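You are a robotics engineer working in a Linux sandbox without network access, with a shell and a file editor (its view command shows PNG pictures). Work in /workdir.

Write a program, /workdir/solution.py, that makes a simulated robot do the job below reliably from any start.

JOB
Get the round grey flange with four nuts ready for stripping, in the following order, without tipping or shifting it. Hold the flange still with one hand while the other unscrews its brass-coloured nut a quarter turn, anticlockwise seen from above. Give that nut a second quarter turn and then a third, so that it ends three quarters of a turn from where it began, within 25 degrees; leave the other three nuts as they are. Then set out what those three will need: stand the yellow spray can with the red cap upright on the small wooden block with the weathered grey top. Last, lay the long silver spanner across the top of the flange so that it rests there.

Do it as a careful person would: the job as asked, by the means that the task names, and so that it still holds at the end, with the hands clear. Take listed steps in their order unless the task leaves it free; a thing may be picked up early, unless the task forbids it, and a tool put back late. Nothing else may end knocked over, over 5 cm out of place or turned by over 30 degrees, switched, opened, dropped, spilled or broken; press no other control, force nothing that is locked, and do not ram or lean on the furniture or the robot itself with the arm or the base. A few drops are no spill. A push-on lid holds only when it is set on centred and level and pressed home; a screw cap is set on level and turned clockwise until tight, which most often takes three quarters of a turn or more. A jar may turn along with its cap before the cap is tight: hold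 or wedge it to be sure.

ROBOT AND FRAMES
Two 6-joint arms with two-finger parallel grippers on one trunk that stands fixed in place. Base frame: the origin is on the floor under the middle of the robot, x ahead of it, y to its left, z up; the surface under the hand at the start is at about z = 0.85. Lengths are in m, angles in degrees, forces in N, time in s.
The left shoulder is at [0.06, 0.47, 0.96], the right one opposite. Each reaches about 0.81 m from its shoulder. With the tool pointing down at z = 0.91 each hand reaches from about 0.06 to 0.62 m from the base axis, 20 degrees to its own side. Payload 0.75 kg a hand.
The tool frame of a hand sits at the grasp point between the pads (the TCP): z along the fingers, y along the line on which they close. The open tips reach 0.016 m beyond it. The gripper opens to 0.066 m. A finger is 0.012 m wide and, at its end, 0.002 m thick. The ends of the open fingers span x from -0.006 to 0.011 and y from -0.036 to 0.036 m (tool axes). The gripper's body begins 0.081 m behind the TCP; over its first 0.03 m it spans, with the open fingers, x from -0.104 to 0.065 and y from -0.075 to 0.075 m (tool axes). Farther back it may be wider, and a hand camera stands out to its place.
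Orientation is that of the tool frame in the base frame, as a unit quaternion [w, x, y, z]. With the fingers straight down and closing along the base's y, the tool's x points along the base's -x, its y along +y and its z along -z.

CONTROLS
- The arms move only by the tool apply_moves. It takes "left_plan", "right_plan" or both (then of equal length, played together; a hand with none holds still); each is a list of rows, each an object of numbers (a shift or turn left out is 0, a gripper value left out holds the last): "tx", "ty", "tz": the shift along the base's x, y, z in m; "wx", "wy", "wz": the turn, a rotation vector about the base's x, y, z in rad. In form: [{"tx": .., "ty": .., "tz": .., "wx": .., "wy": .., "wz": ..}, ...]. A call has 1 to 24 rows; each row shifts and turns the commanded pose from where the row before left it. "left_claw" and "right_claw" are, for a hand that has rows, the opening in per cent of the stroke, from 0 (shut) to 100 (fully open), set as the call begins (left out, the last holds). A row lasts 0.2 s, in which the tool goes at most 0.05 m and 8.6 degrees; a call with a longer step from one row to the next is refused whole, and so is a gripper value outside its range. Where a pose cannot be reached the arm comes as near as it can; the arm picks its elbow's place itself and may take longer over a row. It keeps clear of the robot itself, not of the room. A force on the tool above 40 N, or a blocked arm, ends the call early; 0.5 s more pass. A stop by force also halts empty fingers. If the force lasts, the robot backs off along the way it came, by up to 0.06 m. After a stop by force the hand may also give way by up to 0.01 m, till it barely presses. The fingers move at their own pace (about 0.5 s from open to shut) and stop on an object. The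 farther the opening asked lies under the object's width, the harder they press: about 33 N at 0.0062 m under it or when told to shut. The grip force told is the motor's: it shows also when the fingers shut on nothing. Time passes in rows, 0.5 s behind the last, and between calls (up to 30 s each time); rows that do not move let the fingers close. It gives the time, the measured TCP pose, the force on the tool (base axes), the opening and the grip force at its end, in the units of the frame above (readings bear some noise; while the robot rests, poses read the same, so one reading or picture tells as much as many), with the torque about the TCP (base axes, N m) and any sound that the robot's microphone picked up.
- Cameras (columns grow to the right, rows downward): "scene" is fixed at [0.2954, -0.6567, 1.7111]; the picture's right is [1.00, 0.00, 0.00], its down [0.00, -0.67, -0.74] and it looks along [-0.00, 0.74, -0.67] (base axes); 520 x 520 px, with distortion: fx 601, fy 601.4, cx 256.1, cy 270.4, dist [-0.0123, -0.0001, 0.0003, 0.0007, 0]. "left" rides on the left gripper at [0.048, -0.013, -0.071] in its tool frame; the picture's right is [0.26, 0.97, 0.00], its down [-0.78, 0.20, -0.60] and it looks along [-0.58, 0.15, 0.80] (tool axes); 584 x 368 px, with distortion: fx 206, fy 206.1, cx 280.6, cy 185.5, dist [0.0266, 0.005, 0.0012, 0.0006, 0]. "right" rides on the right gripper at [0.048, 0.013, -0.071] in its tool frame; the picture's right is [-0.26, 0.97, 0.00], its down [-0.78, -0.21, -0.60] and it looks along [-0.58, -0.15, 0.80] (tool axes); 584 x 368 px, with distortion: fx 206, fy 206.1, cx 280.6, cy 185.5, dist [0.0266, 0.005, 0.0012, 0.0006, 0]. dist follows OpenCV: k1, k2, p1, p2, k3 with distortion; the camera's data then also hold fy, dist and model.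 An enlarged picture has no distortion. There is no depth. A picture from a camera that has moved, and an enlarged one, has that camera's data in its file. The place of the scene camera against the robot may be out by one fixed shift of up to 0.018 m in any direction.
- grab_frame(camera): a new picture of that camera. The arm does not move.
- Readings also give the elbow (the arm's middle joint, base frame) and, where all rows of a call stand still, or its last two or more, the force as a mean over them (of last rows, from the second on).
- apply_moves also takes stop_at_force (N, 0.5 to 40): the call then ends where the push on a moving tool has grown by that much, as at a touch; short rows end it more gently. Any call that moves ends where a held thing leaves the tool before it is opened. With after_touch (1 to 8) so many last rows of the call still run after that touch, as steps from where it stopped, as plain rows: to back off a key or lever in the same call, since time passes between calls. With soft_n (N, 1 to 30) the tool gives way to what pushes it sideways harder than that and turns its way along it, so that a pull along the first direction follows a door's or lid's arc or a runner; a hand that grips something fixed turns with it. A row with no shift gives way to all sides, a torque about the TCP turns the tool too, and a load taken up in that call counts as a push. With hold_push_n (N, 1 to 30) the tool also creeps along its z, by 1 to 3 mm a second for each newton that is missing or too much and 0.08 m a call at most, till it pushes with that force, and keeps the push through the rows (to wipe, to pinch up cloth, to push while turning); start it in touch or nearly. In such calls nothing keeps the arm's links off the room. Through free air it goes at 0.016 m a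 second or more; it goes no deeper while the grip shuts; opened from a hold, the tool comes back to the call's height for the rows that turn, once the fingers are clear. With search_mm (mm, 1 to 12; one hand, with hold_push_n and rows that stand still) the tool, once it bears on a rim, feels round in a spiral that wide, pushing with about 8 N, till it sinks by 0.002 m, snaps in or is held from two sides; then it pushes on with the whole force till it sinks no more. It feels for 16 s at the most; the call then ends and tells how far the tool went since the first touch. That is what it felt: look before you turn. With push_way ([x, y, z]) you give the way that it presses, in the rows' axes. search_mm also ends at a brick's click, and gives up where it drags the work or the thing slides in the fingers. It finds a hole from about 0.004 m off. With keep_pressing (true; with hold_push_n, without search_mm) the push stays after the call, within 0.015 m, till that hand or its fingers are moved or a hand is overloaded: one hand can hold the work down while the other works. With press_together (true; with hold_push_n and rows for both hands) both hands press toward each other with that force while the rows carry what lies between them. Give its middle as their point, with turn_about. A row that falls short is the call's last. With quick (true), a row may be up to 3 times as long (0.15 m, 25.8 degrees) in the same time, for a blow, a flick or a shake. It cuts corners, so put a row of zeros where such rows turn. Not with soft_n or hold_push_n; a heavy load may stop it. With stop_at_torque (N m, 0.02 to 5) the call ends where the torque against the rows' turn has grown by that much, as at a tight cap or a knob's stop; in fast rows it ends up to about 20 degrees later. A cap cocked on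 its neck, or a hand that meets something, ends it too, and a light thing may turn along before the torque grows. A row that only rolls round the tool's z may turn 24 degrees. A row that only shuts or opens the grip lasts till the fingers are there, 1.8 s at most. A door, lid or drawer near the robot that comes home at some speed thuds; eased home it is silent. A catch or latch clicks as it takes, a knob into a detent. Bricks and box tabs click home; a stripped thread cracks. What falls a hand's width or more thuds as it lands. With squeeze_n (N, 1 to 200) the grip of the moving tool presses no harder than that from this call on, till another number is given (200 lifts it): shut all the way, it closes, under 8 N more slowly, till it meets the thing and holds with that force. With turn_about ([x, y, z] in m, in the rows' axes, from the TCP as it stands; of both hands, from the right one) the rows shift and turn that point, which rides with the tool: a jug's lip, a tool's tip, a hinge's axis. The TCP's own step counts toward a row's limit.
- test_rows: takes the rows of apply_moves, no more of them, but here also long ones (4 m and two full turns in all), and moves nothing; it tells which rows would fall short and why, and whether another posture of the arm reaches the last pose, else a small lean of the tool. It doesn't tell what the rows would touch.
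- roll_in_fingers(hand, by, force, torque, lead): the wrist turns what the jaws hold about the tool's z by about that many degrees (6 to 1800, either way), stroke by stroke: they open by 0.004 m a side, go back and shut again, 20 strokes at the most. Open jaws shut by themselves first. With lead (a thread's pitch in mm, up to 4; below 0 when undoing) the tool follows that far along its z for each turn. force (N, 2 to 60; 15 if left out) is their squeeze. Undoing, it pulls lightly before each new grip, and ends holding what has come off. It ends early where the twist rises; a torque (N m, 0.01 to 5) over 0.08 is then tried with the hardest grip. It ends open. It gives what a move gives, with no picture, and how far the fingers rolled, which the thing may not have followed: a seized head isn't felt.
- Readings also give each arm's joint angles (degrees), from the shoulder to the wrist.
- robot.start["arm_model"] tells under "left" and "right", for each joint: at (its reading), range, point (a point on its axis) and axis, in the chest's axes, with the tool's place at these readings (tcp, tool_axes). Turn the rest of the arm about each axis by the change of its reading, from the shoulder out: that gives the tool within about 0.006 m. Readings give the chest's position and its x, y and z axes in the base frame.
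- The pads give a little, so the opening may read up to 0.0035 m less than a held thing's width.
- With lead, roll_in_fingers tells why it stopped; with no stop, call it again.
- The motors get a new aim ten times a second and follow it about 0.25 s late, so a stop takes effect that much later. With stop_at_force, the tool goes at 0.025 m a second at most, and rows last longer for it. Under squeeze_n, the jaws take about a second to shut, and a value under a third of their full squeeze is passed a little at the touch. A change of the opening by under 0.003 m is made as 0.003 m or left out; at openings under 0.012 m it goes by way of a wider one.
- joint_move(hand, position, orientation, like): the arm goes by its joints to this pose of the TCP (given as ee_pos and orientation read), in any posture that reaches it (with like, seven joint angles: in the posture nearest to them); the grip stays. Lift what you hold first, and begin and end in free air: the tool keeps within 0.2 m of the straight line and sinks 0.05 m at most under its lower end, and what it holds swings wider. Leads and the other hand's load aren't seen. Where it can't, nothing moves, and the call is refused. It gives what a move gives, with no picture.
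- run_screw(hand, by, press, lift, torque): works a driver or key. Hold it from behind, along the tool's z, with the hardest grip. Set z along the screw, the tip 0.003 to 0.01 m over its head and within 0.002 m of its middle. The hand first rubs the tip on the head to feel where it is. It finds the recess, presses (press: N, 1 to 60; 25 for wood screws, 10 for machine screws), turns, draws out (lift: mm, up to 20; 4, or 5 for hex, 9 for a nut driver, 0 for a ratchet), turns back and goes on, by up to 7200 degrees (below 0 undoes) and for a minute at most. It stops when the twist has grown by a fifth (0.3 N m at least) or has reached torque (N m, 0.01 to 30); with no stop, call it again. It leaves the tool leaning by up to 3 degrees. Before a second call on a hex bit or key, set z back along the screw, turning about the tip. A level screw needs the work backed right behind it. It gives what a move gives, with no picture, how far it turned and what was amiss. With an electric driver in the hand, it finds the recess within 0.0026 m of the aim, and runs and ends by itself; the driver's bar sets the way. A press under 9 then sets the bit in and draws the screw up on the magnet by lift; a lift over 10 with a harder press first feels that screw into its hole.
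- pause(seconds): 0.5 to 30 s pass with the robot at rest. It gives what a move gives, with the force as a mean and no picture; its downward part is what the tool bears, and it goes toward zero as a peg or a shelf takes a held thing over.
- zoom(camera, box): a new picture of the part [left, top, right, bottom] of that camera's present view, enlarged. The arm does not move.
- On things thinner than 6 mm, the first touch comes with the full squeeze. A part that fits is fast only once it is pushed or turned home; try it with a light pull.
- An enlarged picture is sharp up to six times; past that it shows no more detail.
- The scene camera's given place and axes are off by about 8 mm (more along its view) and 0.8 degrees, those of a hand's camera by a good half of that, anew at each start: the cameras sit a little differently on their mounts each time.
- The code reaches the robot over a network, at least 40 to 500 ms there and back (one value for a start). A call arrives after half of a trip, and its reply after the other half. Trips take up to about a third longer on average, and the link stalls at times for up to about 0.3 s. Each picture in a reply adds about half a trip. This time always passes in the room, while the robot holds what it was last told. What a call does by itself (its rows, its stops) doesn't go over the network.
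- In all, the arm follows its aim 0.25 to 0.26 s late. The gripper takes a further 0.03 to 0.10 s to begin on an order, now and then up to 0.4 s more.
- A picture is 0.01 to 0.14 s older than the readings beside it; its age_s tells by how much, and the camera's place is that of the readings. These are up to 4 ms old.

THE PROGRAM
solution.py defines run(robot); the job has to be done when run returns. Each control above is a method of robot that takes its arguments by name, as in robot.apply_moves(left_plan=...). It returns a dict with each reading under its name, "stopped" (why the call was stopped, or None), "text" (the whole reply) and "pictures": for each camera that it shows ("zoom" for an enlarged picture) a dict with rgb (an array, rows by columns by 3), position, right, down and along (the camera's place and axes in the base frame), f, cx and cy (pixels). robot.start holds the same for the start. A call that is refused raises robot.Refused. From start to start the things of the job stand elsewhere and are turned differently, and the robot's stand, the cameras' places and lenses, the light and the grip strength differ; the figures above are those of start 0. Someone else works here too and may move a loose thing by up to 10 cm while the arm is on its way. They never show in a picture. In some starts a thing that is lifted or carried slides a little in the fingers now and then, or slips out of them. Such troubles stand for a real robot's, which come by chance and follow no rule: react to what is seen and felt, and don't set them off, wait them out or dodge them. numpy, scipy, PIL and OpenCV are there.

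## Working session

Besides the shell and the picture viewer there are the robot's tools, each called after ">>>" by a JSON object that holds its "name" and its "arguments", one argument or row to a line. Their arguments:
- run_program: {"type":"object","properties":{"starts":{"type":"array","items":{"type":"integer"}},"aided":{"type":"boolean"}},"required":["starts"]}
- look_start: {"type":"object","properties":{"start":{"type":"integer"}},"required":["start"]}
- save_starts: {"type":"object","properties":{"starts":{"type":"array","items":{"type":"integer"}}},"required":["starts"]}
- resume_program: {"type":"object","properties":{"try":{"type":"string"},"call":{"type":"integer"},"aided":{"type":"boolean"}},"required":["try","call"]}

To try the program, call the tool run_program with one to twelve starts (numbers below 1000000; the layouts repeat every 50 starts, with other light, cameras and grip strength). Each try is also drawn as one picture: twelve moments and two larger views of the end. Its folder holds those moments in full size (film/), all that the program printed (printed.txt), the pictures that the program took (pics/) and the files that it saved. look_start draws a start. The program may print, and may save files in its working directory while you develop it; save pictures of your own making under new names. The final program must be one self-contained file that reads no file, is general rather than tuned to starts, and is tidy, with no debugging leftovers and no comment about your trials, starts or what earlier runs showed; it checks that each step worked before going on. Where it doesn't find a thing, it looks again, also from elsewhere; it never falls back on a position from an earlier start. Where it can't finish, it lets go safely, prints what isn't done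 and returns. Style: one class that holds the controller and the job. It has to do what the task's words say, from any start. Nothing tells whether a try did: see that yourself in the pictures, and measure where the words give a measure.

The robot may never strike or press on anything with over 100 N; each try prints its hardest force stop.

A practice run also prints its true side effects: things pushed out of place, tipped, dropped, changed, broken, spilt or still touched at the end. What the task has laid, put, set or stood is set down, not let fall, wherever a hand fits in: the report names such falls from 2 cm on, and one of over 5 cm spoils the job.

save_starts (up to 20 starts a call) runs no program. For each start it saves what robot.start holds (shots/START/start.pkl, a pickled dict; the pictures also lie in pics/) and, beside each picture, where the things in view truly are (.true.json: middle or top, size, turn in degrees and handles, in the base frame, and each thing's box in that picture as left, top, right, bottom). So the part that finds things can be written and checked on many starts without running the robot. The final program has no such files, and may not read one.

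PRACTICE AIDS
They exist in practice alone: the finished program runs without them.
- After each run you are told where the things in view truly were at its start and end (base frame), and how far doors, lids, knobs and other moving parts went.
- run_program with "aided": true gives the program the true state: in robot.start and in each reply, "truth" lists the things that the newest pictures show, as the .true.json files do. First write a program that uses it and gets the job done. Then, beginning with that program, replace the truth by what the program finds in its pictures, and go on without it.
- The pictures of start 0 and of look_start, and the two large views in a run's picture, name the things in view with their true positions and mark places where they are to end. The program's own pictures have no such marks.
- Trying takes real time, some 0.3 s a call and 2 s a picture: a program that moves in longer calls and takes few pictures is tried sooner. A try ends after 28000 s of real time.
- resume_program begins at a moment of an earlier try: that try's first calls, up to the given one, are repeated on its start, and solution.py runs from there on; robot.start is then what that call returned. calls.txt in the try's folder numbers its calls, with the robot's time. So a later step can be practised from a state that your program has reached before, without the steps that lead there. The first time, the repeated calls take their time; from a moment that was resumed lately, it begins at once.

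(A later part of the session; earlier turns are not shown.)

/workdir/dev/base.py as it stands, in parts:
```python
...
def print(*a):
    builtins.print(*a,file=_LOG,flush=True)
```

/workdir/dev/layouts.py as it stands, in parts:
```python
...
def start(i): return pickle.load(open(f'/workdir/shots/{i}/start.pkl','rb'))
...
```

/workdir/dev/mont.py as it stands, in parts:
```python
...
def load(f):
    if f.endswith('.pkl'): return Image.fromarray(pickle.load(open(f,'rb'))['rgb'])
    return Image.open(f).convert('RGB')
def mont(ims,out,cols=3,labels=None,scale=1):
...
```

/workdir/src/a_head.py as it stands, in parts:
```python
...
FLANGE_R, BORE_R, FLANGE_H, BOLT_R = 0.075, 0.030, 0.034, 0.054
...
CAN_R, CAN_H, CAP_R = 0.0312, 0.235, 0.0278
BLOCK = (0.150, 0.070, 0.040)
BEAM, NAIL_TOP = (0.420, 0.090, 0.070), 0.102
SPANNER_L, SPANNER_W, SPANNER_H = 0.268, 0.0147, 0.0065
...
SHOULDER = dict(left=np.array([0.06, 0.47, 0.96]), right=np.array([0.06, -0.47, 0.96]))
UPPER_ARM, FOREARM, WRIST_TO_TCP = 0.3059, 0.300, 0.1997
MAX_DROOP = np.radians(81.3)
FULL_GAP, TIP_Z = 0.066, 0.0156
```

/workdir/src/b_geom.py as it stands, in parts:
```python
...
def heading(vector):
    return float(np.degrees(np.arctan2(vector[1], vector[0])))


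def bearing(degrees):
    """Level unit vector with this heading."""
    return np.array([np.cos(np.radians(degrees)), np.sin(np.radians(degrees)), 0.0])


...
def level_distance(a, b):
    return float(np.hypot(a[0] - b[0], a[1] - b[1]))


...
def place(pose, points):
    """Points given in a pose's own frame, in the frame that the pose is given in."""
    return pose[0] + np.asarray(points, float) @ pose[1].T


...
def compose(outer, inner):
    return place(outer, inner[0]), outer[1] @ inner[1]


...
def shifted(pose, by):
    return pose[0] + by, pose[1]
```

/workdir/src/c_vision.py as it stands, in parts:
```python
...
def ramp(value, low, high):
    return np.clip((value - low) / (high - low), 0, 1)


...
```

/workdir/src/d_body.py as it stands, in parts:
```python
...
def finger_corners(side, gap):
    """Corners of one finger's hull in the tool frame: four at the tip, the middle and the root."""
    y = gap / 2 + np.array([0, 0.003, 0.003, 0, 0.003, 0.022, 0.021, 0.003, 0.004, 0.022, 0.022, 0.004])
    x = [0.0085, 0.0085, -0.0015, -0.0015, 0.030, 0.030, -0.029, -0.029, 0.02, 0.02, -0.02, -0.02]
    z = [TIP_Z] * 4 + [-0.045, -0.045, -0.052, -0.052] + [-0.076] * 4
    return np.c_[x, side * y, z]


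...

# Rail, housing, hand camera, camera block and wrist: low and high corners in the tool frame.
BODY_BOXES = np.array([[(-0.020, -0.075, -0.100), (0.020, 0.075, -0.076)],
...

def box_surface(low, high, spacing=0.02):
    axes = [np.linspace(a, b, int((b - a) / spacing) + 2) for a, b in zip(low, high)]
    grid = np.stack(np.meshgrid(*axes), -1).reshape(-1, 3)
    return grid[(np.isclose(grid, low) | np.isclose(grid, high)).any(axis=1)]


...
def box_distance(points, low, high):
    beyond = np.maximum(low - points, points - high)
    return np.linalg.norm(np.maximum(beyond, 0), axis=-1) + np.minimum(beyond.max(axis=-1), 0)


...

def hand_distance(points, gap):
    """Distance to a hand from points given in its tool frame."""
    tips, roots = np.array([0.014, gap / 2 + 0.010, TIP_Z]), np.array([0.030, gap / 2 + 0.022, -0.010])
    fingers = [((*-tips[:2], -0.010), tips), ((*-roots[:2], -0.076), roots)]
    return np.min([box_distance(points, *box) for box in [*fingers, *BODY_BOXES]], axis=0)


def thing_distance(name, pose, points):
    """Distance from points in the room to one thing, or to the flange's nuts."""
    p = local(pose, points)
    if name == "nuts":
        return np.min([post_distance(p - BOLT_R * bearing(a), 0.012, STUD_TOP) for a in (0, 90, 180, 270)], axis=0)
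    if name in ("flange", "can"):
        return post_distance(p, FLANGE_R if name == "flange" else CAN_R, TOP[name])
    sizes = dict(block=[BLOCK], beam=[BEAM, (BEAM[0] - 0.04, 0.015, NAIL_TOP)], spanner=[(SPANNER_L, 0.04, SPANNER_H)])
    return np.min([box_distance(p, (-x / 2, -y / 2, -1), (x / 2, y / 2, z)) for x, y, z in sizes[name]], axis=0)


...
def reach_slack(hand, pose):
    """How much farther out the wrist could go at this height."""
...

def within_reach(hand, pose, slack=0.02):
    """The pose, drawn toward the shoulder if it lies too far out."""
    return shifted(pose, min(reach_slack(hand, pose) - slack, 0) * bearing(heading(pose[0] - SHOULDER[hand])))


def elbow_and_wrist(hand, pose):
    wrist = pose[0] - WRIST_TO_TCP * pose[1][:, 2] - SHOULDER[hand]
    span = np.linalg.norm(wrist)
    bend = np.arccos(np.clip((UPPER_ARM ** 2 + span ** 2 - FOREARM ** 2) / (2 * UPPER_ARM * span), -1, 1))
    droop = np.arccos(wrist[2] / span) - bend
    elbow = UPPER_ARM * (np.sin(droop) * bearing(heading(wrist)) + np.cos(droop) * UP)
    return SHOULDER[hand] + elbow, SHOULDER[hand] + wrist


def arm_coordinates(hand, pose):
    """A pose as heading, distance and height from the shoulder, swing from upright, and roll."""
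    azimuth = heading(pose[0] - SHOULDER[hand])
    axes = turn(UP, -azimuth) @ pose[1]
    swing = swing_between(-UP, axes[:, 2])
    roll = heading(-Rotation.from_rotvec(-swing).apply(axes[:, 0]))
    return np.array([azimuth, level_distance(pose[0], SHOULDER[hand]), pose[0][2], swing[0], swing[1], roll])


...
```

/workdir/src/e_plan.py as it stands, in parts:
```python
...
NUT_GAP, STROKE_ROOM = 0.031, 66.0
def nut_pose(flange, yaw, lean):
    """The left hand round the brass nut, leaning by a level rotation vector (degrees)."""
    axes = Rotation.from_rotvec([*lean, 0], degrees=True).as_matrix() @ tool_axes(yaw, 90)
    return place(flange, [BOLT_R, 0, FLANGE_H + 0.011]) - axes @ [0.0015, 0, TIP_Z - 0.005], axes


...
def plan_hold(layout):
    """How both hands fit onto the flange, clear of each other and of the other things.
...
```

```bash
cd /workdir; cat dev/grid.py dev/lib.py dev/e5.py dev/t_plan.py dev/layouts.py dev/mont.py; ls runs runs/005_start16 | head -60; python3 -c "
import pickle
s=pickle.load(open('shots/0/start.pkl','rb'))
import json
print(json.dumps(s['arm_model'])[:2500])"
```

```text
import sys; sys.path.insert(0,'dev')
from base import *
from mont import mont
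R_=sys.argv[1]; ims=[]
def fk(q,side='left'):
    q=np.radians(q); az=-q[0] if side=='left' else q[0]
    Z=lambda a:Rot.from_euler('z',a).as_matrix();Y=lambda a:Rot.from_euler('y',a).as_matrix();X=lambda a:Rot.from_euler('x',a).as_matrix()
    R=Z(az)@Y(q[1]); p=SH[side]+R@[.06,0,.3]; R=R@Y(q[3]-np.pi/2); p=p+R@[.3,0,0]
    sg=-1 if side=='left' else 1
    R=R@X(sg*q[4])@Y(q[5])@X(sg*q[6]); p=p+R@[.1997,0,0]
    return p,R@np.array([[0,0,1],[0,1,0],[-1,0,0.]])
Q={'0':[70.6, 13.4, 0.0, 88.5, -25.9, 5.1, 74.4],'1':[70.8, 13.5, 0.0, 88.4, -34.3, 4.9, 172.7],'2':[70.8, 13.6, 0.0, 88.1, -27.5, 6.0, -13.5]}
Q['3']=Q['0']
for n,ax in (('g0',1),('g1',0),('g2',0),('g3',1),('a0',1),('a1',0)):
    p=pickle.load(open(f'{R_}/{n}.pkl','rb')); T,R=fk(Q[n[1]]); 
    im=(255*(p['rgb']/255)**.55).astype(np.uint8).copy()
    step=.02 if n[0]=='g' else .05; ext=.2 if n[0]=='g' else .45
    for a in np.arange(-.1,.1001,step):
        q=project(p,[T+R[:,ax]*a+R[:,2]*b for b in(-ext,.02)]).astype(int); cv2.line(im,tuple(map(int,q[0])),tuple(map(int,q[1])),(255,0,0) if abs(a)<1e-6 else (0,200,255),1)
        cv2.putText(im,'%d'%round(a*1000),tuple(map(int,q[1])),0,.35,(0,0,255),1)
    for b in np.arange(0,-ext-.001,-step):
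        q=project(p,[T+R[:,ax]*a+R[:,2]*b for a in(-.1,.1)]).astype(int); cv2.line(im,tuple(map(int,q[0])),tuple(map(int,q[1])),(255,0,0) if abs(b)<1e-6 else (0,200,255),1)
    ims.append(im); sys.stdout.write(f'{T} {p["f"]/np.linalg.norm(T-p["position"])/1000}\n')
mont(ims,'dev/m.png',3)
import sys,types,glob,pickle,json,os
sys.path.insert(0,'/workdir/dev')
from mont import mont
def build(parts=None):
    fs=sorted(glob.glob('/workdir/src/*.py'))
    return ''.join(open(f).read() for f in fs if parts is None or os.path.basename(f)[0] in parts)
S=types.ModuleType('S'); exec(compile(build(),'solution','exec'),S.__dict__)
globals().update({k:v for k,v in S.__dict__.items() if not k.startswith('__')})
np.set_printoptions(precision=4,suppress=True,linewidth=200)
def qR(q): return Rotation.from_quat([q[1],q[2],q[3],q[0]]).as_matrix()
def draw(view,outline,pose,im=None,col=(255,0,255),k=1):
    if im is None:
        im=view['rgb'].copy()
        if k!=1: im=cv2.resize(im,None,fx=k,fy=k,interpolation=cv2.INTER_CUBIC)
    e=outline(local(pose,view['position']))
    for u in (project(view,place(pose,e[:,:3]))+.5)*k-.5:
        if abs(u).max()<5000: cv2.circle(im,(int(round(u[0]*16)),int(round(u[1]*16))),14,col,-1,cv2.LINE_AA,4)
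    return im
TN=dict(flange='bolted pipe flange',can='rust remover',block='weathered block',spanner='bench spanner',beam='pine trial beam')
def run(robot):
    s = dev_job(robot)
    for h in HANDS:
        s.calibrate(h, s.view_of(h, robot.start['pictures'][h])); log(h, s.camera_error[h] * 1000)
    for h in HANDS: s.move(h, shifted(s.pose(h), .06 * UP), .03)
    s.survey(); log(fmt(s.layout))
    h = 'left'; f = s.layout['flange']; az = heading(f[0] - SHOULDER[h])
    s.travel(h, within_reach(h, (f[0] + .17 * UP - .07 * bearing(az), tool_axes(az, 78))))
    f = s.sight_flange(h); log('skew', np.degrees(rotvec(s.skew[h])), s.rise[h])
    def nut_look():
        v = s.view(h); seen = locate(v, 'flange', s.layout['flange'][0], .03, 2); seen = face_brass(v, seen)[0]
        z = s.close_up(h, v, place(seen, [BOLT_R, 0, BRASS_TOP]), .03); nut, sup = fit_nut(z, seen)
        log('nut in tool', local(s.pose(h), place(nut, [0, 0, BRASS_TOP])) * 1000, 'hex', wrap(yaw_of(nut) - heading(nut[0] - seen[0]), 60), 'truth', s.robot.truth.get('brass flange nut', {}).get('now'), s.robot.truth.get('bolted pipe flange', {}).get('centre'))
        fl = s.level(h, (seen[0], turn(seen[1][:, 2], wrap(heading(nut[0] - seen[0]) - yaw_of(seen))) @ seen[1])); s.layout['flange'] = fl
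        return fl, wrap(yaw_of(nut) - heading(nut[0] - seen[0]), 60) + yaw_of(fl)
    def lean_of(L): return np.cross(UP, bearing(az + 180))[:2] * L
    s.grip(h, NUT_GAP)
    yaw = az
    for L, off in ((3, 0), (15, 0), (15, 60), (25, 0), (25, 60)):
        log('======== lean', L, 'yaw off', off)
        lean = lean_of(L); f = s.layout['flange']
        s.move(h, shifted(nut_pose(f, az + off - 30, lean), .035 * UP))
        f, corner = nut_look()
        yaw = az + off - 30 + wrap(corner - (az + off - 30), 60)
        s.settle(h, shifted(nut_pose(f, yaw, lean), .02 * UP))
        f, corner = nut_look()
        s.settle(h, nut_pose(f, yaw, lean))
        nut_look()
        s.grip(h, 0.0)
        nut_look()
        for k in (1, 2):
            s.move(h, nut_pose(f, yaw + 25 * k, lean))
        nut_look()
        s.grip(h, NUT_GAP)
        s.move(h, shifted(nut_pose(f, yaw + 50, lean), .035 * UP))
    nut_look()
    s.move(h, within_reach(h, shifted(s.pose(h), .1 * UP)))
from lib import *
from layouts import IDS
import time
LAY=pickle.load(open('/workdir/dev/lay.pkl','rb'))
def report(lay,res):
    cost,rel,lean,yaw=res; f=lay['flange']; P=compose(f,rel); z=P[1][:,2]; tip=place(P,[.008,0,TIP_Z]); lt=local(f,tip)
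    pts=place(P,np.vstack([finger_points(0),BODY_POINTS]))
    cl={n:thing_distance(n,lay[n],pts).min() for n in ('beam','block')}
    hh=min(hand_distance(local(nut_pose(f,y,lean),pts),NUT_GAP).min() for y in yaw+np.linspace(0,STROKE_ROOM,12))
    pitch=np.degrees(np.arcsin(-z[2])); roll=np.degrees(rotvec(tool_axes(heading(z),pitch).T@P[1]))[2]
    return (f"cost {cost:5.2f} spot {heading(lt):4.0f} r {np.hypot(*lt[:2]):.3f} slant {heading(z)-heading(tip-SHOULDER['right']):3.0f} pitch {pitch:2.0f} roll {roll:3.0f} slack {reach_slack('right',P)*1000:3.0f} "
      f"beam {cl['beam']*1000:3.0f} blk {cl['block']*1000:3.0f} can {hand_clearance({'can':lay['can']},'right',P,0)*1000:3.0f} nuts {thing_distance('nuts',f,pts).min()*1000:2.0f} hands {hh*1000:3.0f} | yaw {yaw:4.0f} lean {np.hypot(*lean):2.0f} slack {reach_slack('left',nut_pose(f,yaw,lean))*1000:2.0f}")
def one(i):
    lay=LAY[i]; t0=time.time(); res=plan_hold(lay); dt=time.time()-t0
    s=f'{i:2d} '+report(lay,res)+f' {dt:.0f}s'
    if hand_clearance({'can':lay['can']},'right',compose(lay['flange'],res[1]),0)<.027: s+='\n-- '+report(lay,plan_hold({k:v for k,v in lay.items() if k!='can'}))
    return s
if __name__=='__main__':
    from multiprocessing import Pool
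    for s in Pool(2).imap(one,[int(a) for a in sys.argv[1:]] or IDS): print(s,flush=True)
import pickle, json, numpy as np, os, glob
def truth(i):
    T={}
    for c in ('left','right','scene'):
        for t in json.load(open(f'/workdir/shots/{i}/pics/000_{c}.true.json'))['things']:
            T[t['name']]=t
    return T
def start(i): return pickle.load(open(f'/workdir/shots/{i}/start.pkl','rb'))
IDS=sorted(int(os.path.basename(p)) for p in glob.glob('/workdir/shots/*'))
if __name__=='__main__':
  SL=np.array([.06,.47]);SR=np.array([.06,-.47])
  for i in IDS:
    T=truth(i); g=lambda n:np.array(T[n]['centre'][:2]) if n in T else np.full(2,np.nan)
    f,n,c,b,s=[g(k) for k in ['bolted pipe flange','brass flange nut','rust remover','weathered block','bench spanner']]
    N=np.linalg.norm
    u=(f-SR)/N(f-SR); v=np.array([-u[1],u[0]])
    print(f"{i:2d} f{f} DR {N(f-SR):.3f} DL {N(f-SL):.3f} nut L {N(n-SL):.3f} R {N(n-SR):.3f} nut(u,v) {(n-f)@u:6.3f} {(n-f)@v:6.3f}| can r {N(c-SR):.2f} lat {(c-SR)@v:6.3f} | blk R {N(b-SR):.2f} L {N(b-SL):.2f} lat {(b-SR)@v:6.3f} df {N(b-f):.2f} dc {N(b-c):.2f}| sp L {N(s-SL):.2f} df {N(s-f):.2f}| nail {g('outer nail')} {T['bolted pipe flange']['foot_top_z']}")
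import sys, pickle, numpy as np
from PIL import Image, ImageDraw
def load(f):
    if f.endswith('.pkl'): return Image.fromarray(pickle.load(open(f,'rb'))['rgb'])
    return Image.open(f).convert('RGB')
def mont(ims,out,cols=3,labels=None,scale=1):
    ims=[Image.fromarray(i) if isinstance(i,np.ndarray) else i for i in ims]
    if scale!=1: ims=[i.resize((int(i.width*scale),int(i.height*scale)),Image.LANCZOS) for i in ims]
    w=max(i.width for i in ims);h=max(i.height for i in ims); rows=-(-len(ims)//cols)
    M=Image.new('RGB',(w*min(cols,len(ims)),h*rows))
    for k,i in enumerate(ims):
        M.paste(i,((k%cols)*w,(k//cols)*h))
        if labels:
            d=ImageDraw.Draw(M); d.rectangle([(k%cols)*w,(k//cols)*h,(k%cols)*w+6*len(str(labels[k]))+6,(k//cols)*h+13],fill=(0,0,0)); d.text(((k%cols)*w+3,(k//cols)*h+1),str(labels[k]),fill=(255,255,0))
    M.save(out)
if __name__=='__main__':
    out,cols,scale=sys.argv[1],int(sys.argv[2]),float(sys.argv[3]); fs=sys.argv[4:]
    mont([load(f) for f in fs],out,cols,['/'.join(f.split('/')[-3:]).replace('runs/','').replace('pics/','') for f in fs],scale)
runs:
003_start6
004_start11
005_start16
006_start10
006_start11
006_start17
006_start8
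007_start2
007_start8
008_start21

runs/005_start16:
a0.pkl
a1.pkl
a2.pkl
a4.pkl
calls.txt
film
film.png
g0.pkl
g1.pkl
g2.pkl
g3.pkl
log.txt
pics
printed.txt
solution.py
w0.pkl
w1.pkl
w2.pkl
w4.pkl
{"left": {"at": [49.75, 6.01, 0.0, 70.36, 0.08, 104.25, 49.68], "range": [[-175.0, 175.0], [-104.0, 70.0], [0.0, 0.0], [2.0, 178.0], [-175.0, 175.0], [-105.0, 126.0], [-175.0, 175.0]], "point": [[0.06, 0.47, -0.048], [0.06, 0.47, 0.0], [0.06, 0.47, 0.0], [0.1185, 0.4008, 0.2921], [0.2441, 0.2525, 0.3393], [0.3069, 0.1783, 0.3628], [0.3061, 0.1791, 0.2581]], "axis": [[0.0, 0.0, -1.0], [0.7632, 0.6461, 0.0], [0.0, 0.0, 0.0], [0.7632, 0.6461, 0.0], [-0.6279, 0.7417, -0.2357], [0.7634, 0.6459, -0.0014], [0.0081, -0.0073, 0.9999]], "slides": [false, false, false, false, false, false, false], "tcp": [0.3054, 0.1798, 0.1631], "tool_axes": [[-1.0, 0.0007, 0.0073], [0.0007, 1.0, 0.0073], [-0.0073, 0.0073, -0.9999]]}, "right": {"at": [0.07, -19.21, 0.0, 90.7, -0.16, 108.92, 0.14], "range": [[-175.0, 175.0], [-104.0, 70.0], [0.0, 0.0], [2.0, 178.0], [-175.0, 175.0], [-105.0, 126.0], [-175.0, 175.0]], "point": [[0.06, -0.47, -0.0481], [0.06, -0.47, 0.0], [0.06, -0.47, 0.0], [0.0175, -0.4701, 0.3029], [0.2072, -0.4698, 0.3664], [0.302, -0.4697, 0.3981], [0.3013, -0.47, 0.2934]], "axis": [[0.0, 0.0, 1.0], [-0.0012, 1.0, 0.0], [0.0, 0.0, 0.0], [-0.0012, 1.0, 0.0], [0.9483, 0.0011, 0.3175], [-0.0003, 1.0, -0.0026], [-0.0072, -0.0026, -1.0]], "slides": [false, false, false, false, false, false, false], "tcp": [0.3007, -0.4702, 0.1984], "tool_axes": [[-1.0, 0.0028, 0.0063], [0.0028, 1.0, -0.0026], [-0.0064, -0.0026, -1.0]]}}
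```

View /workdir/start0/pics/000_scene.png

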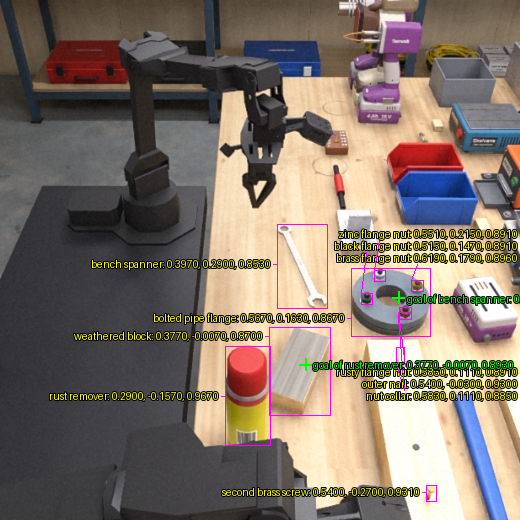

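```bash
cd /workdir; python3 dev/grid.py runs/005_start16
```

```text
[ 0.2709 -0.1054  1.1194] 2.1600848851454284
[ 0.2709 -0.1064  1.121 ] 2.1616228426033044
[ 0.2708 -0.1061  1.1182] 2.1585208359105947
[ 0.2709 -0.1054  1.1194] 2.1600848851454284
[ 0.2709 -0.1054  1.1194] 1.3081868852448768
[ 0.2709 -0.1064  1.121 ] 1.3091183003898523
```

View /workdir/dev/m.png

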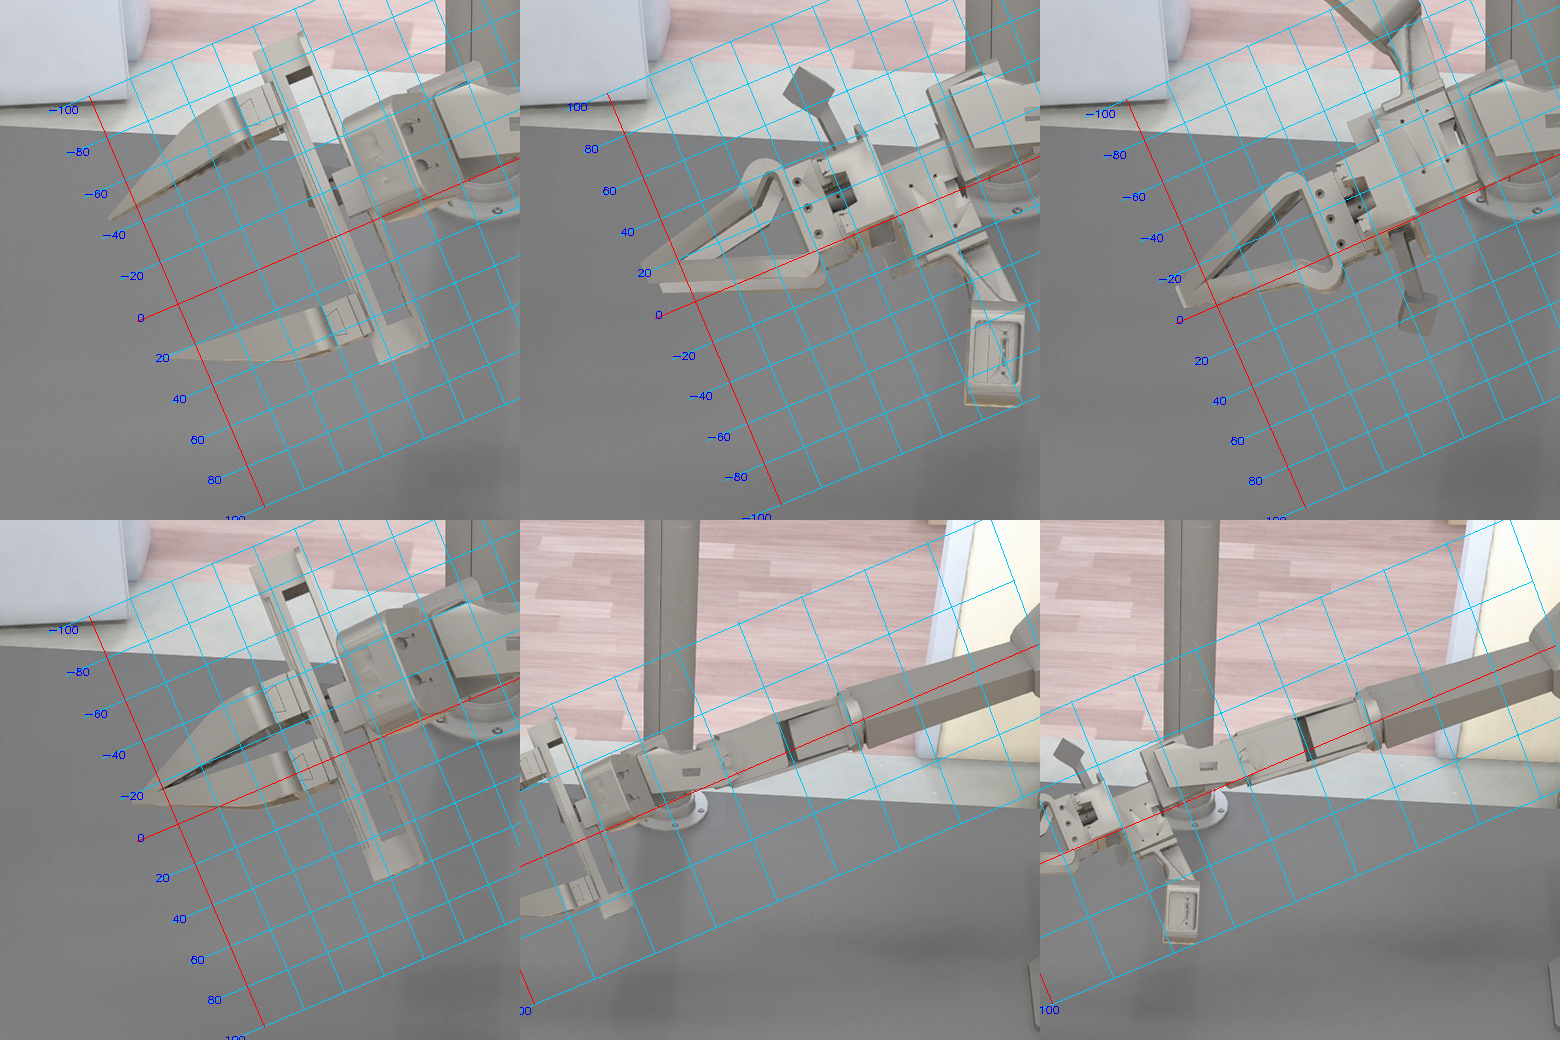

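```bash
cd /workdir; python3 - <<'E'
import re
p='src/d_body.py'; s=open(p).read()
s=s[:s.index('# Rail, housing')]+'''# Rail, wrist, hand camera and the two parts of the camera block: low and high corners in the tool frame.
BODY_BOXES = np.array([[(-0.020, -0.075, -0.098), (0.020, 0.075, -0.075)],
                       [(-0.031, -0.031, -0.230), (0.029, 0.031, -0.078)],
                       [(0.020, -0.027, -0.097), (0.067, 0.027, -0.072)],
                       [(-0.090, -0.022, -0.142), (-0.030, 0.022, -0.107)],
                       [(-0.118, -0.022, -0.133), (-0.088, 0.022, -0.096)]])
'''+s[s.index('\n\ndef box_surface'):]
a=s.index('def hand_distance'); b=s.index('def thing_distance')
s=s[:a]+'''def hand_distance(points, gap):
    """Distance to a hand from points given in its tool frame."""
    taper = ramp(points[:, 2:], TIP_Z, -0.045)
    high = [0.0085, gap / 2 + 0.003, TIP_Z] + taper * [0.022, 0.019, 0]
    low = [-0.0015, -gap / 2 - 0.003, -0.076] - taper * [0.028, 0.019, 0]
    return np.min([0.92 * box_distance(points, low, high)] + [box_distance(points, *box) for box in BODY_BOXES], axis=0)


'''+s[b:]
a=s.index('def within_reach'); b=s.index('def elbow_and_wrist'); c=s.index('def arm_coordinates')
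s=s[:a]+s[b:c]+'''def within_reach(hand, pose, slack=0.02):
    """The pose, drawn toward the shoulder as far as the arm's length and the wrist's bend demand."""
    inward = -bearing(heading(pose[0] - SHOULDER[hand]))
    pose = shifted(pose, max(slack - reach_slack(hand, pose), 0) * inward)
    while level_distance(pose[0], SHOULDER[hand]) > 0.25:
        elbow, wrist = elbow_and_wrist(hand, pose)
        if (wrist - elbow) @ pose[1][:, 2] > FOREARM * np.cos(MAX_WRIST_BEND):
            break
        pose = shifted(pose, 0.01 * inward)
    return pose


'''+s[c:]
open(p,'w').write(s)
p='src/a_head.py'; s=open(p).read()
s=s.replace("MAX_DROOP = np.radians(81.3)","MAX_DROOP, MAX_WRIST_BEND = np.radians([81.3, 118.0])")
open(p,'w').write(s)
p='src/e_plan.py'; s=open(p).read()
s=s.replace("FLANGE_H + 0.011]) - axes @ [0.0015, 0, TIP_Z - 0.005]","FLANGE_H + 0.0125]) - axes @ [0.002, 0, TIP_Z - 0.0045]")
open(p,'w').write(s)
E
OMP_NUM_THREADS=1 python3 dev/t_plan.py 0 6 7 11 14 17 23 26 1 2 2>&1 | cut -c1-170
```

```text
 0 cost  4.24 spot -164 r 0.071 slant -35 pitch 23 roll  11 slack   7 beam  39 blk   1 can   1 nuts  9 hands  42 | yaw -181 lean 15 slack 15 11s
-- cost  0.67 spot -153 r 0.068 slant -20 pitch 39 roll  47 slack  12 beam  18 blk  18 can -42 nuts 17 hands  36 | yaw -117 lean 15 slack 14
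 6 cost  2.42 spot   31 r 0.071 slant -13 pitch 45 roll   4 slack  32 beam  16 blk  16 can  34 nuts 19 hands  10 | yaw   50 lean 17 slack 52 11s
 7 cost  0.90 spot  -50 r 0.071 slant -37 pitch 26 roll  -2 slack  12 beam  65 blk  60 can 157 nuts 28 hands  20 | yaw  -55 lean 11 slack 14 11s
11 cost  2.20 spot  162 r 0.070 slant  -3 pitch 21 roll -45 slack   3 beam  20 blk  24 can  83 nuts 10 hands  92 | yaw   -6 lean  0 slack 49 11s
14 cost  4.94 spot  -20 r 0.070 slant -28 pitch 22 roll -45 slack   9 beam  37 blk  37 can   3 nuts 12 hands  10 | yaw  -62 lean 13 slack 14 11s
-- cost  1.74 spot  -33 r 0.070 slant -19 pitch 25 roll -45 slack  11 beam  30 blk  50 can  -7 nuts 20 hands  11 | yaw -156 lean 10 slack 14
17 cost  1.22 spot  -59 r 0.071 slant -42 pitch 25 roll  -1 slack  35 beam 119 blk  23 can 126 nuts 20 hands  22 | yaw  -18 lean 20 slack 12 11s
23 cost  6.98 spot  113 r 0.070 slant -14 pitch 20 roll  45 slack   3 beam  -6 blk  -6 can  -5 nuts 14 hands  52 | yaw  -45 lean  1 slack 81 11s
-- cost  4.53 spot  112 r 0.071 slant  -0 pitch 25 roll  -8 slack   4 beam  -1 blk  -1 can -24 nuts 11 hands  71 | yaw   29 lean  0 slack 84
26 cost  1.11 spot  -55 r 0.069 slant   1 pitch 34 roll -29 slack  11 beam  13 blk  13 can  13 nuts 18 hands  31 | yaw   -9 lean 14 slack 14 11s
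-- cost  0.97 spot  -63 r 0.067 slant  12 pitch 31 roll -18 slack  13 beam  13 blk  13 can  -5 nuts 12 hands  32 | yaw  -87 lean 14 slack 14
 1 cost  0.02 spot  151 r 0.063 slant  -2 pitch 31 roll  -0 slack  25 beam  29 blk  86 can 108 nuts 12 hands  74 | yaw  -49 lean  0 slack 21 11s
 2 cost  0.00 spot -139 r 0.059 slant   0 pitch 45 roll   0 slack  52 beam  27 blk  49 can  55 nuts 21 hands  46 | yaw   43 lean  0 slack 15 11s
```

```bash
cd /workdir; cat > dev/topview.py <<'E'
from lib import *
LAY=pickle.load(open('/workdir/dev/lay.pkl','rb'))
def top(lay,poses=(),S=900,x0=.2,y0=.45,W=560,H=700):
    im=np.full((H,W,3),235,np.uint8)
    px=lambda p:np.c_[(np.atleast_2d(p)[:,0]-x0)*S,(y0-np.atleast_2d(p)[:,1])*S].astype(np.int32)
    def rect(pose,l,w,c): cv2.fillConvexPoly(im,px(place(pose,[(l/2,w/2,0),(-l/2,w/2,0),(-l/2,-w/2,0),(l/2,-w/2,0)])),c)
    rect(lay['beam'],*BEAM[:2],(230,200,150)); rect(lay['block'],*BLOCK[:2],(150,140,130)); rect(lay['spanner'],SPANNER_L,.015,(120,120,160))
    f=lay['flange']; c=lambda p,r,col:cv2.circle(im,tuple(map(int,px(p)[0])),int(r*S),col,-1)
    c(f[0],FLANGE_R,(130,140,150)); c(f[0],BORE_R,(235,235,235))
    for a in (0,90,180,270): c(place(f,BOLT_R*bearing(a)),.011,(220,170,0) if a==0 else (60,60,60))
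    if 'can' in lay: c(lay['can'][0],CAN_R,(220,30,30))
    for P,gap,col in poses:
        for side in (1,-1): cv2.polylines(im,[cv2.convexHull(px(place(P,finger_corners(side,gap))))],True,col,1)
        for lo,hi in BODY_BOXES: cv2.polylines(im,[cv2.convexHull(px(place(P,list(product(*zip(lo,hi))))))],True,col,1)
    return im
if __name__=='__main__':
    ims=[]
    for i in map(int,sys.argv[1:]):
        lay=LAY[i]; cost,rel,lean,yaw=plan_hold({k:v for k,v in lay.items() if k!='can'})[:4]
        ims.append(top(lay,[(compose(lay['flange'],rel),0,(0,0,255)),(nut_pose(lay['flange'],yaw+30,lean),NUT_GAP,(0,140,0))]))
    mont(ims,'dev/m.png',3,sys.argv[1:],.8)
E
OMP_NUM_THREADS=1 python3 dev/topview.py 23 6 11
```

```text
(no output)
```

View /workdir/dev/m.png

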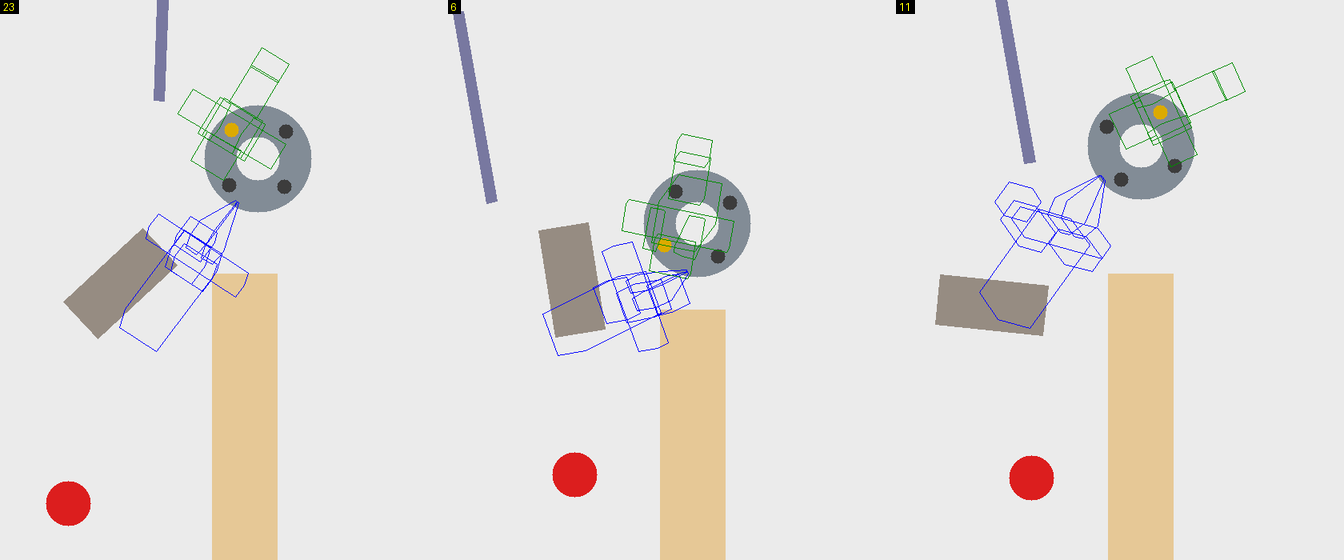

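```bash
cd /workdir; grep -h "^#" runs/007_start8/log.txt | sed -e 's/\[ */[/g; s/  */ /g' | awk 'NR%4==0' | cut -c1-150 | head -24; grep -h "^#" runs/008_start21/log.txt | sed -e 's/\[ */[/g; s/  */ /g' | awk 'NR%6==0' | cut -c1-150 | head -14
```

```text
#7 t15.6 L n1 {'left_claw': 47.0} [0.4362 0.2286 1.0238] p-aim [-0.6 0.9 3.8] p-goal [-0.6 0.9 3.8] rot [-0.8 0.3 -0.2] F [-2.3, -0.4, 3.2] M [0.07, -
#13 t25.9 L n1 [0.5569 0.2033 0.9253] p-aim [-4.6 -0.1 -3.6] p-goal [-0.1 0.1 2.9] rot [-0.7 0.6 -0.2] F [-24.4, 14.5, -5.5] M [-0.18, -0.3, 0.0] gap 
#19 t31.9 L n1 [0.5557 0.2051 0.9007] p-aim [-2.6 1.6 -4.3] p-goal [0.3 0.8 -2.5] rot [-0.6 1.1 -0.2] F [9.6, -5.2, 4.7] M [0.15, 0.34, -0.03] gap 30.
#25 t37.6 L n1 {'left_claw': 0.0} [0.5549 0.204 0.9035] p-aim [-3.5 2.3 -7.7] p-goal [-0.5 -0.3 0.3] rot [-0.4 1.3 -0.1] F [-20.9, 12.8, -0.5] M [-0.0
#33 t47.2 L n6 [0.5564 0.2038 0.9374] p-aim [-2.2 0.8 -8.6] p-goal [0.9 -1.7 -0.5] rot [0.1 0.3 -0.2] F [-21.0, 11.9, -5.5] M [-0.15, -0.35, 0.02] gap
#39 t56.0 L n1 [0.5543 0.2026 0.9153] p-aim [0. 0.9 -18.8] p-goal [0.1 -0.5 -5.5] rot [-0. 2. -0.5] F [17.2, -8.5, -0.8] M [-0.2, -0.26, -0.04] gap 30
#45 t61.7 L n1 [0.5519 0.2035 0.9042] p-aim [-2.8 0.5 -11.9] p-goal [-1.4 -0.4 2.7] rot [-0.1 2.1 -0.5] F [13.3, -7.7, 2.5] M [0.12, 0.37, 0.04] gap 3
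#51 t67.5 L n1 {'left_claw': 0.0} [0.553 0.2031 0.902 ] p-aim [-3.1 -1. -8.3] p-goal [-0.3 -0.8 0.5] rot [-0.5 1.6 -0.3] F [13.4, -8.5, 5.8] M [-0.14,
#59 t76.4 L n3 [0.5525 0.2061 0.9189] p-aim [-4.1 0.8 -26.1] p-goal [-1.2 1. -17.3] rot [0.6 1.8 -0.3] F [-2.0, 0.3, -7.6] M [-0.11, -0.37, 0.02] gap 
#65 t82.6 L n1 [0.5523 0.2062 0.9182] p-aim [-3.2 2.6 -20. ] p-goal [-0.4 1.2 -2.9] rot [0.4 1.4 -0.3] F [-6.6, 4.6, -7.3] M [-0.18, -0.33, -0.03] gap
#71 t88.3 L n1 [0.5532 0.204 0.9034] p-aim [-0. 0.1 -2.3] p-goal [0.5 -1. 2.2] rot [-0.4 0.1 -0.2] F [5.6, -3.4, 4.4] M [0.12, 0.36, 0.0] gap 31.5 0.1
#79 t96.8 L n5 [0.5521 0.2049 0.9003] p-aim [-0.1 -0.9 -3.3] p-goal [0. -1.1 -0.5] rot [0.3 -0.7 -0.5] F [15.9, -9.8, 8.8] M [0.32, 0.44, -0.02] gap 2
#87 t107.9 L n2 [0.5495 0.2026 0.9135] p-aim [-1. 1.6 -8.8] p-goal [-0.9 1.3 -6. ] rot [-0.1 2.1 0. ] F [7.4, -3.2, 1.6] M [0.08, 0.29, 0.03] gap 30.9
#93 t113.6 L n2 [0.5524 0.2001 0.914 ] p-aim [-0.4 2.1 1.6] p-goal [1.6 -1.1 14.1] rot [-0.8 1. -0.2] F [3.3, -1.3, 5.9] M [0.11, 0.35, 0.04] gap 30.9
#97 t118.0 L n1 [0.5517 0.2005 0.9021] p-aim [2.1 0.4 7. ] p-goal [0.9 -0.7 2.2] rot [-1. 0.3 -0.4] F [9.6, -5.0, 15.3] M [0.1, 0.52, -0.02] gap 30.9 
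#6 t10.0 L n1 [0.5417 0.192 0.9974] p-aim [-3.3 2. -2.6] p-goal [-3.3 2. -2.6] rot [-0.3 1. -0.2] F [-15.3, 8.9, -3.5] M [0.09, 0.36, -0.01] gap 66.1 
#12 t15.6 L n1 [0.5441 0.1912 0.9905] p-aim [-0.9 1.2 -9.5] p-goal [-0.9 1.2 -9.5] rot [0. 1.4 -0.2] F [15.9, -8.2, 5.9] M [0.12, 0.35, 0.03] gap 66.1
#18 t25.2 L n1 [0.5445 0.1907 0.9915] p-aim [-0.5 0.7 -8.5] p-goal [-0.5 0.7 -8.5] rot [-0. 1.2 -0.1] F [14.0, -8.9, 6.6] M [0.12, 0.35, -0.01] gap 66
#23 t39.6 L n20 [0.5445 0.1908 0.9913] p-aim [-0.5 0.8 -8.7] p-goal [-0.5 0.8 -8.7] rot [0. 1.3 -0.3] F [9.8, -5.7, 4.2] M [0.13, 0.27, -0.03] gap 66.
#29 t44.8 L n1 [0.5432 0.1913 1.0077] p-aim [-1.8 1.3 -10.3] p-goal [-1.8 1.3 -7.3] rot [0. 1.4 -0.2] F [-17.2, 10.4, -9.6] M [-0.19, -0.3, -0.01] gap
#35 t50.1 L n1 [0.544 0.1907 0.9913] p-aim [-1. 0.7 -8.7] p-goal [-1. 0.7 -11.7] rot [0. 1.3 -0.3] F [16.1, -8.6, 6.8] M [0.17, 0.31, -0.02] gap 66.1 
#41 t56.1 L n1 [0.5444 0.1906 0.9917] p-aim [-0.6 0.6 -8.3] p-goal [-0.6 0.6 -8.3] rot [-0. 1.3 -0.2] F [15.3, -8.8, 5.9] M [0.27, 0.35, 0.0] gap 0.0 
#47 t62.2 L n2 [0.5442 0.1906 0.9908] p-aim [-0.8 0.6 -9.2] p-goal [-0.8 0.6 -44.2] rot [0. 1.3 -0.3] F [17.7, -9.5, 6.5] M [0.21, 0.27, -0.02] gap 65
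#53 t81.7 R n10 [0.5452 0.108 0.9614] p-aim [-3.3 -4.2 -38.6] p-goal [-3.3 -4.2 -38.6] rot [0.3 1. 1.5] F [-17.9, -21.4, -2.4] M [0.3, -0.17, 0.02] ga
#59 t87.0 R n1 [0.5448 0.1078 0.9686] p-aim [-3.7 -4.4 -66.4] p-goal [-3.7 -4.4 -66.4] rot [0.1 1.2 1.5] F [-7.8, -8.9, -0.8] M [0.29, -0.13, 0.04] ga
#65 t95.5 R n12 [0.5453 0.1082 0.9573] p-aim [0.4 1.1 8.7] p-goal [0.4 1.1 43.7] rot [0.6 -0.5 -0.1] F [-13.2, -16.3, -0.3] M [0.29, -0.18, 0.04] gap 
#70 t108.1 R n0 {'seconds': 6} [0.5443 0.1094 0.958 ] p-aim [-0.6 2.3 9.4] p-goal [-0.6 2.3 9.4] rot [0.6 -0.5 0.2] F [-8.2, -8.0, 0.6] M [0.2, -0.1, 
#76 t117.3 R n1 [0.5426 0.1085 0.9111] p-aim [-2.3 1.4 -11.5] p-goal [-2.3 1.4 -8.5] rot [-0.7 0.6 0.3] F [-11.7, -12.5, -4.6] M [0.3, -0.14, -0.03] g
#82 t122.7 R n1 [0.5437 0.1081 0.9121] p-aim [-1.2 1. -10.5] p-goal [-1.2 1. -13.5] rot [-0.5 0.4 -0.1] F [11.5, 14.1, -1.4] M [-0.18, 0.09, -0.01] ga
```

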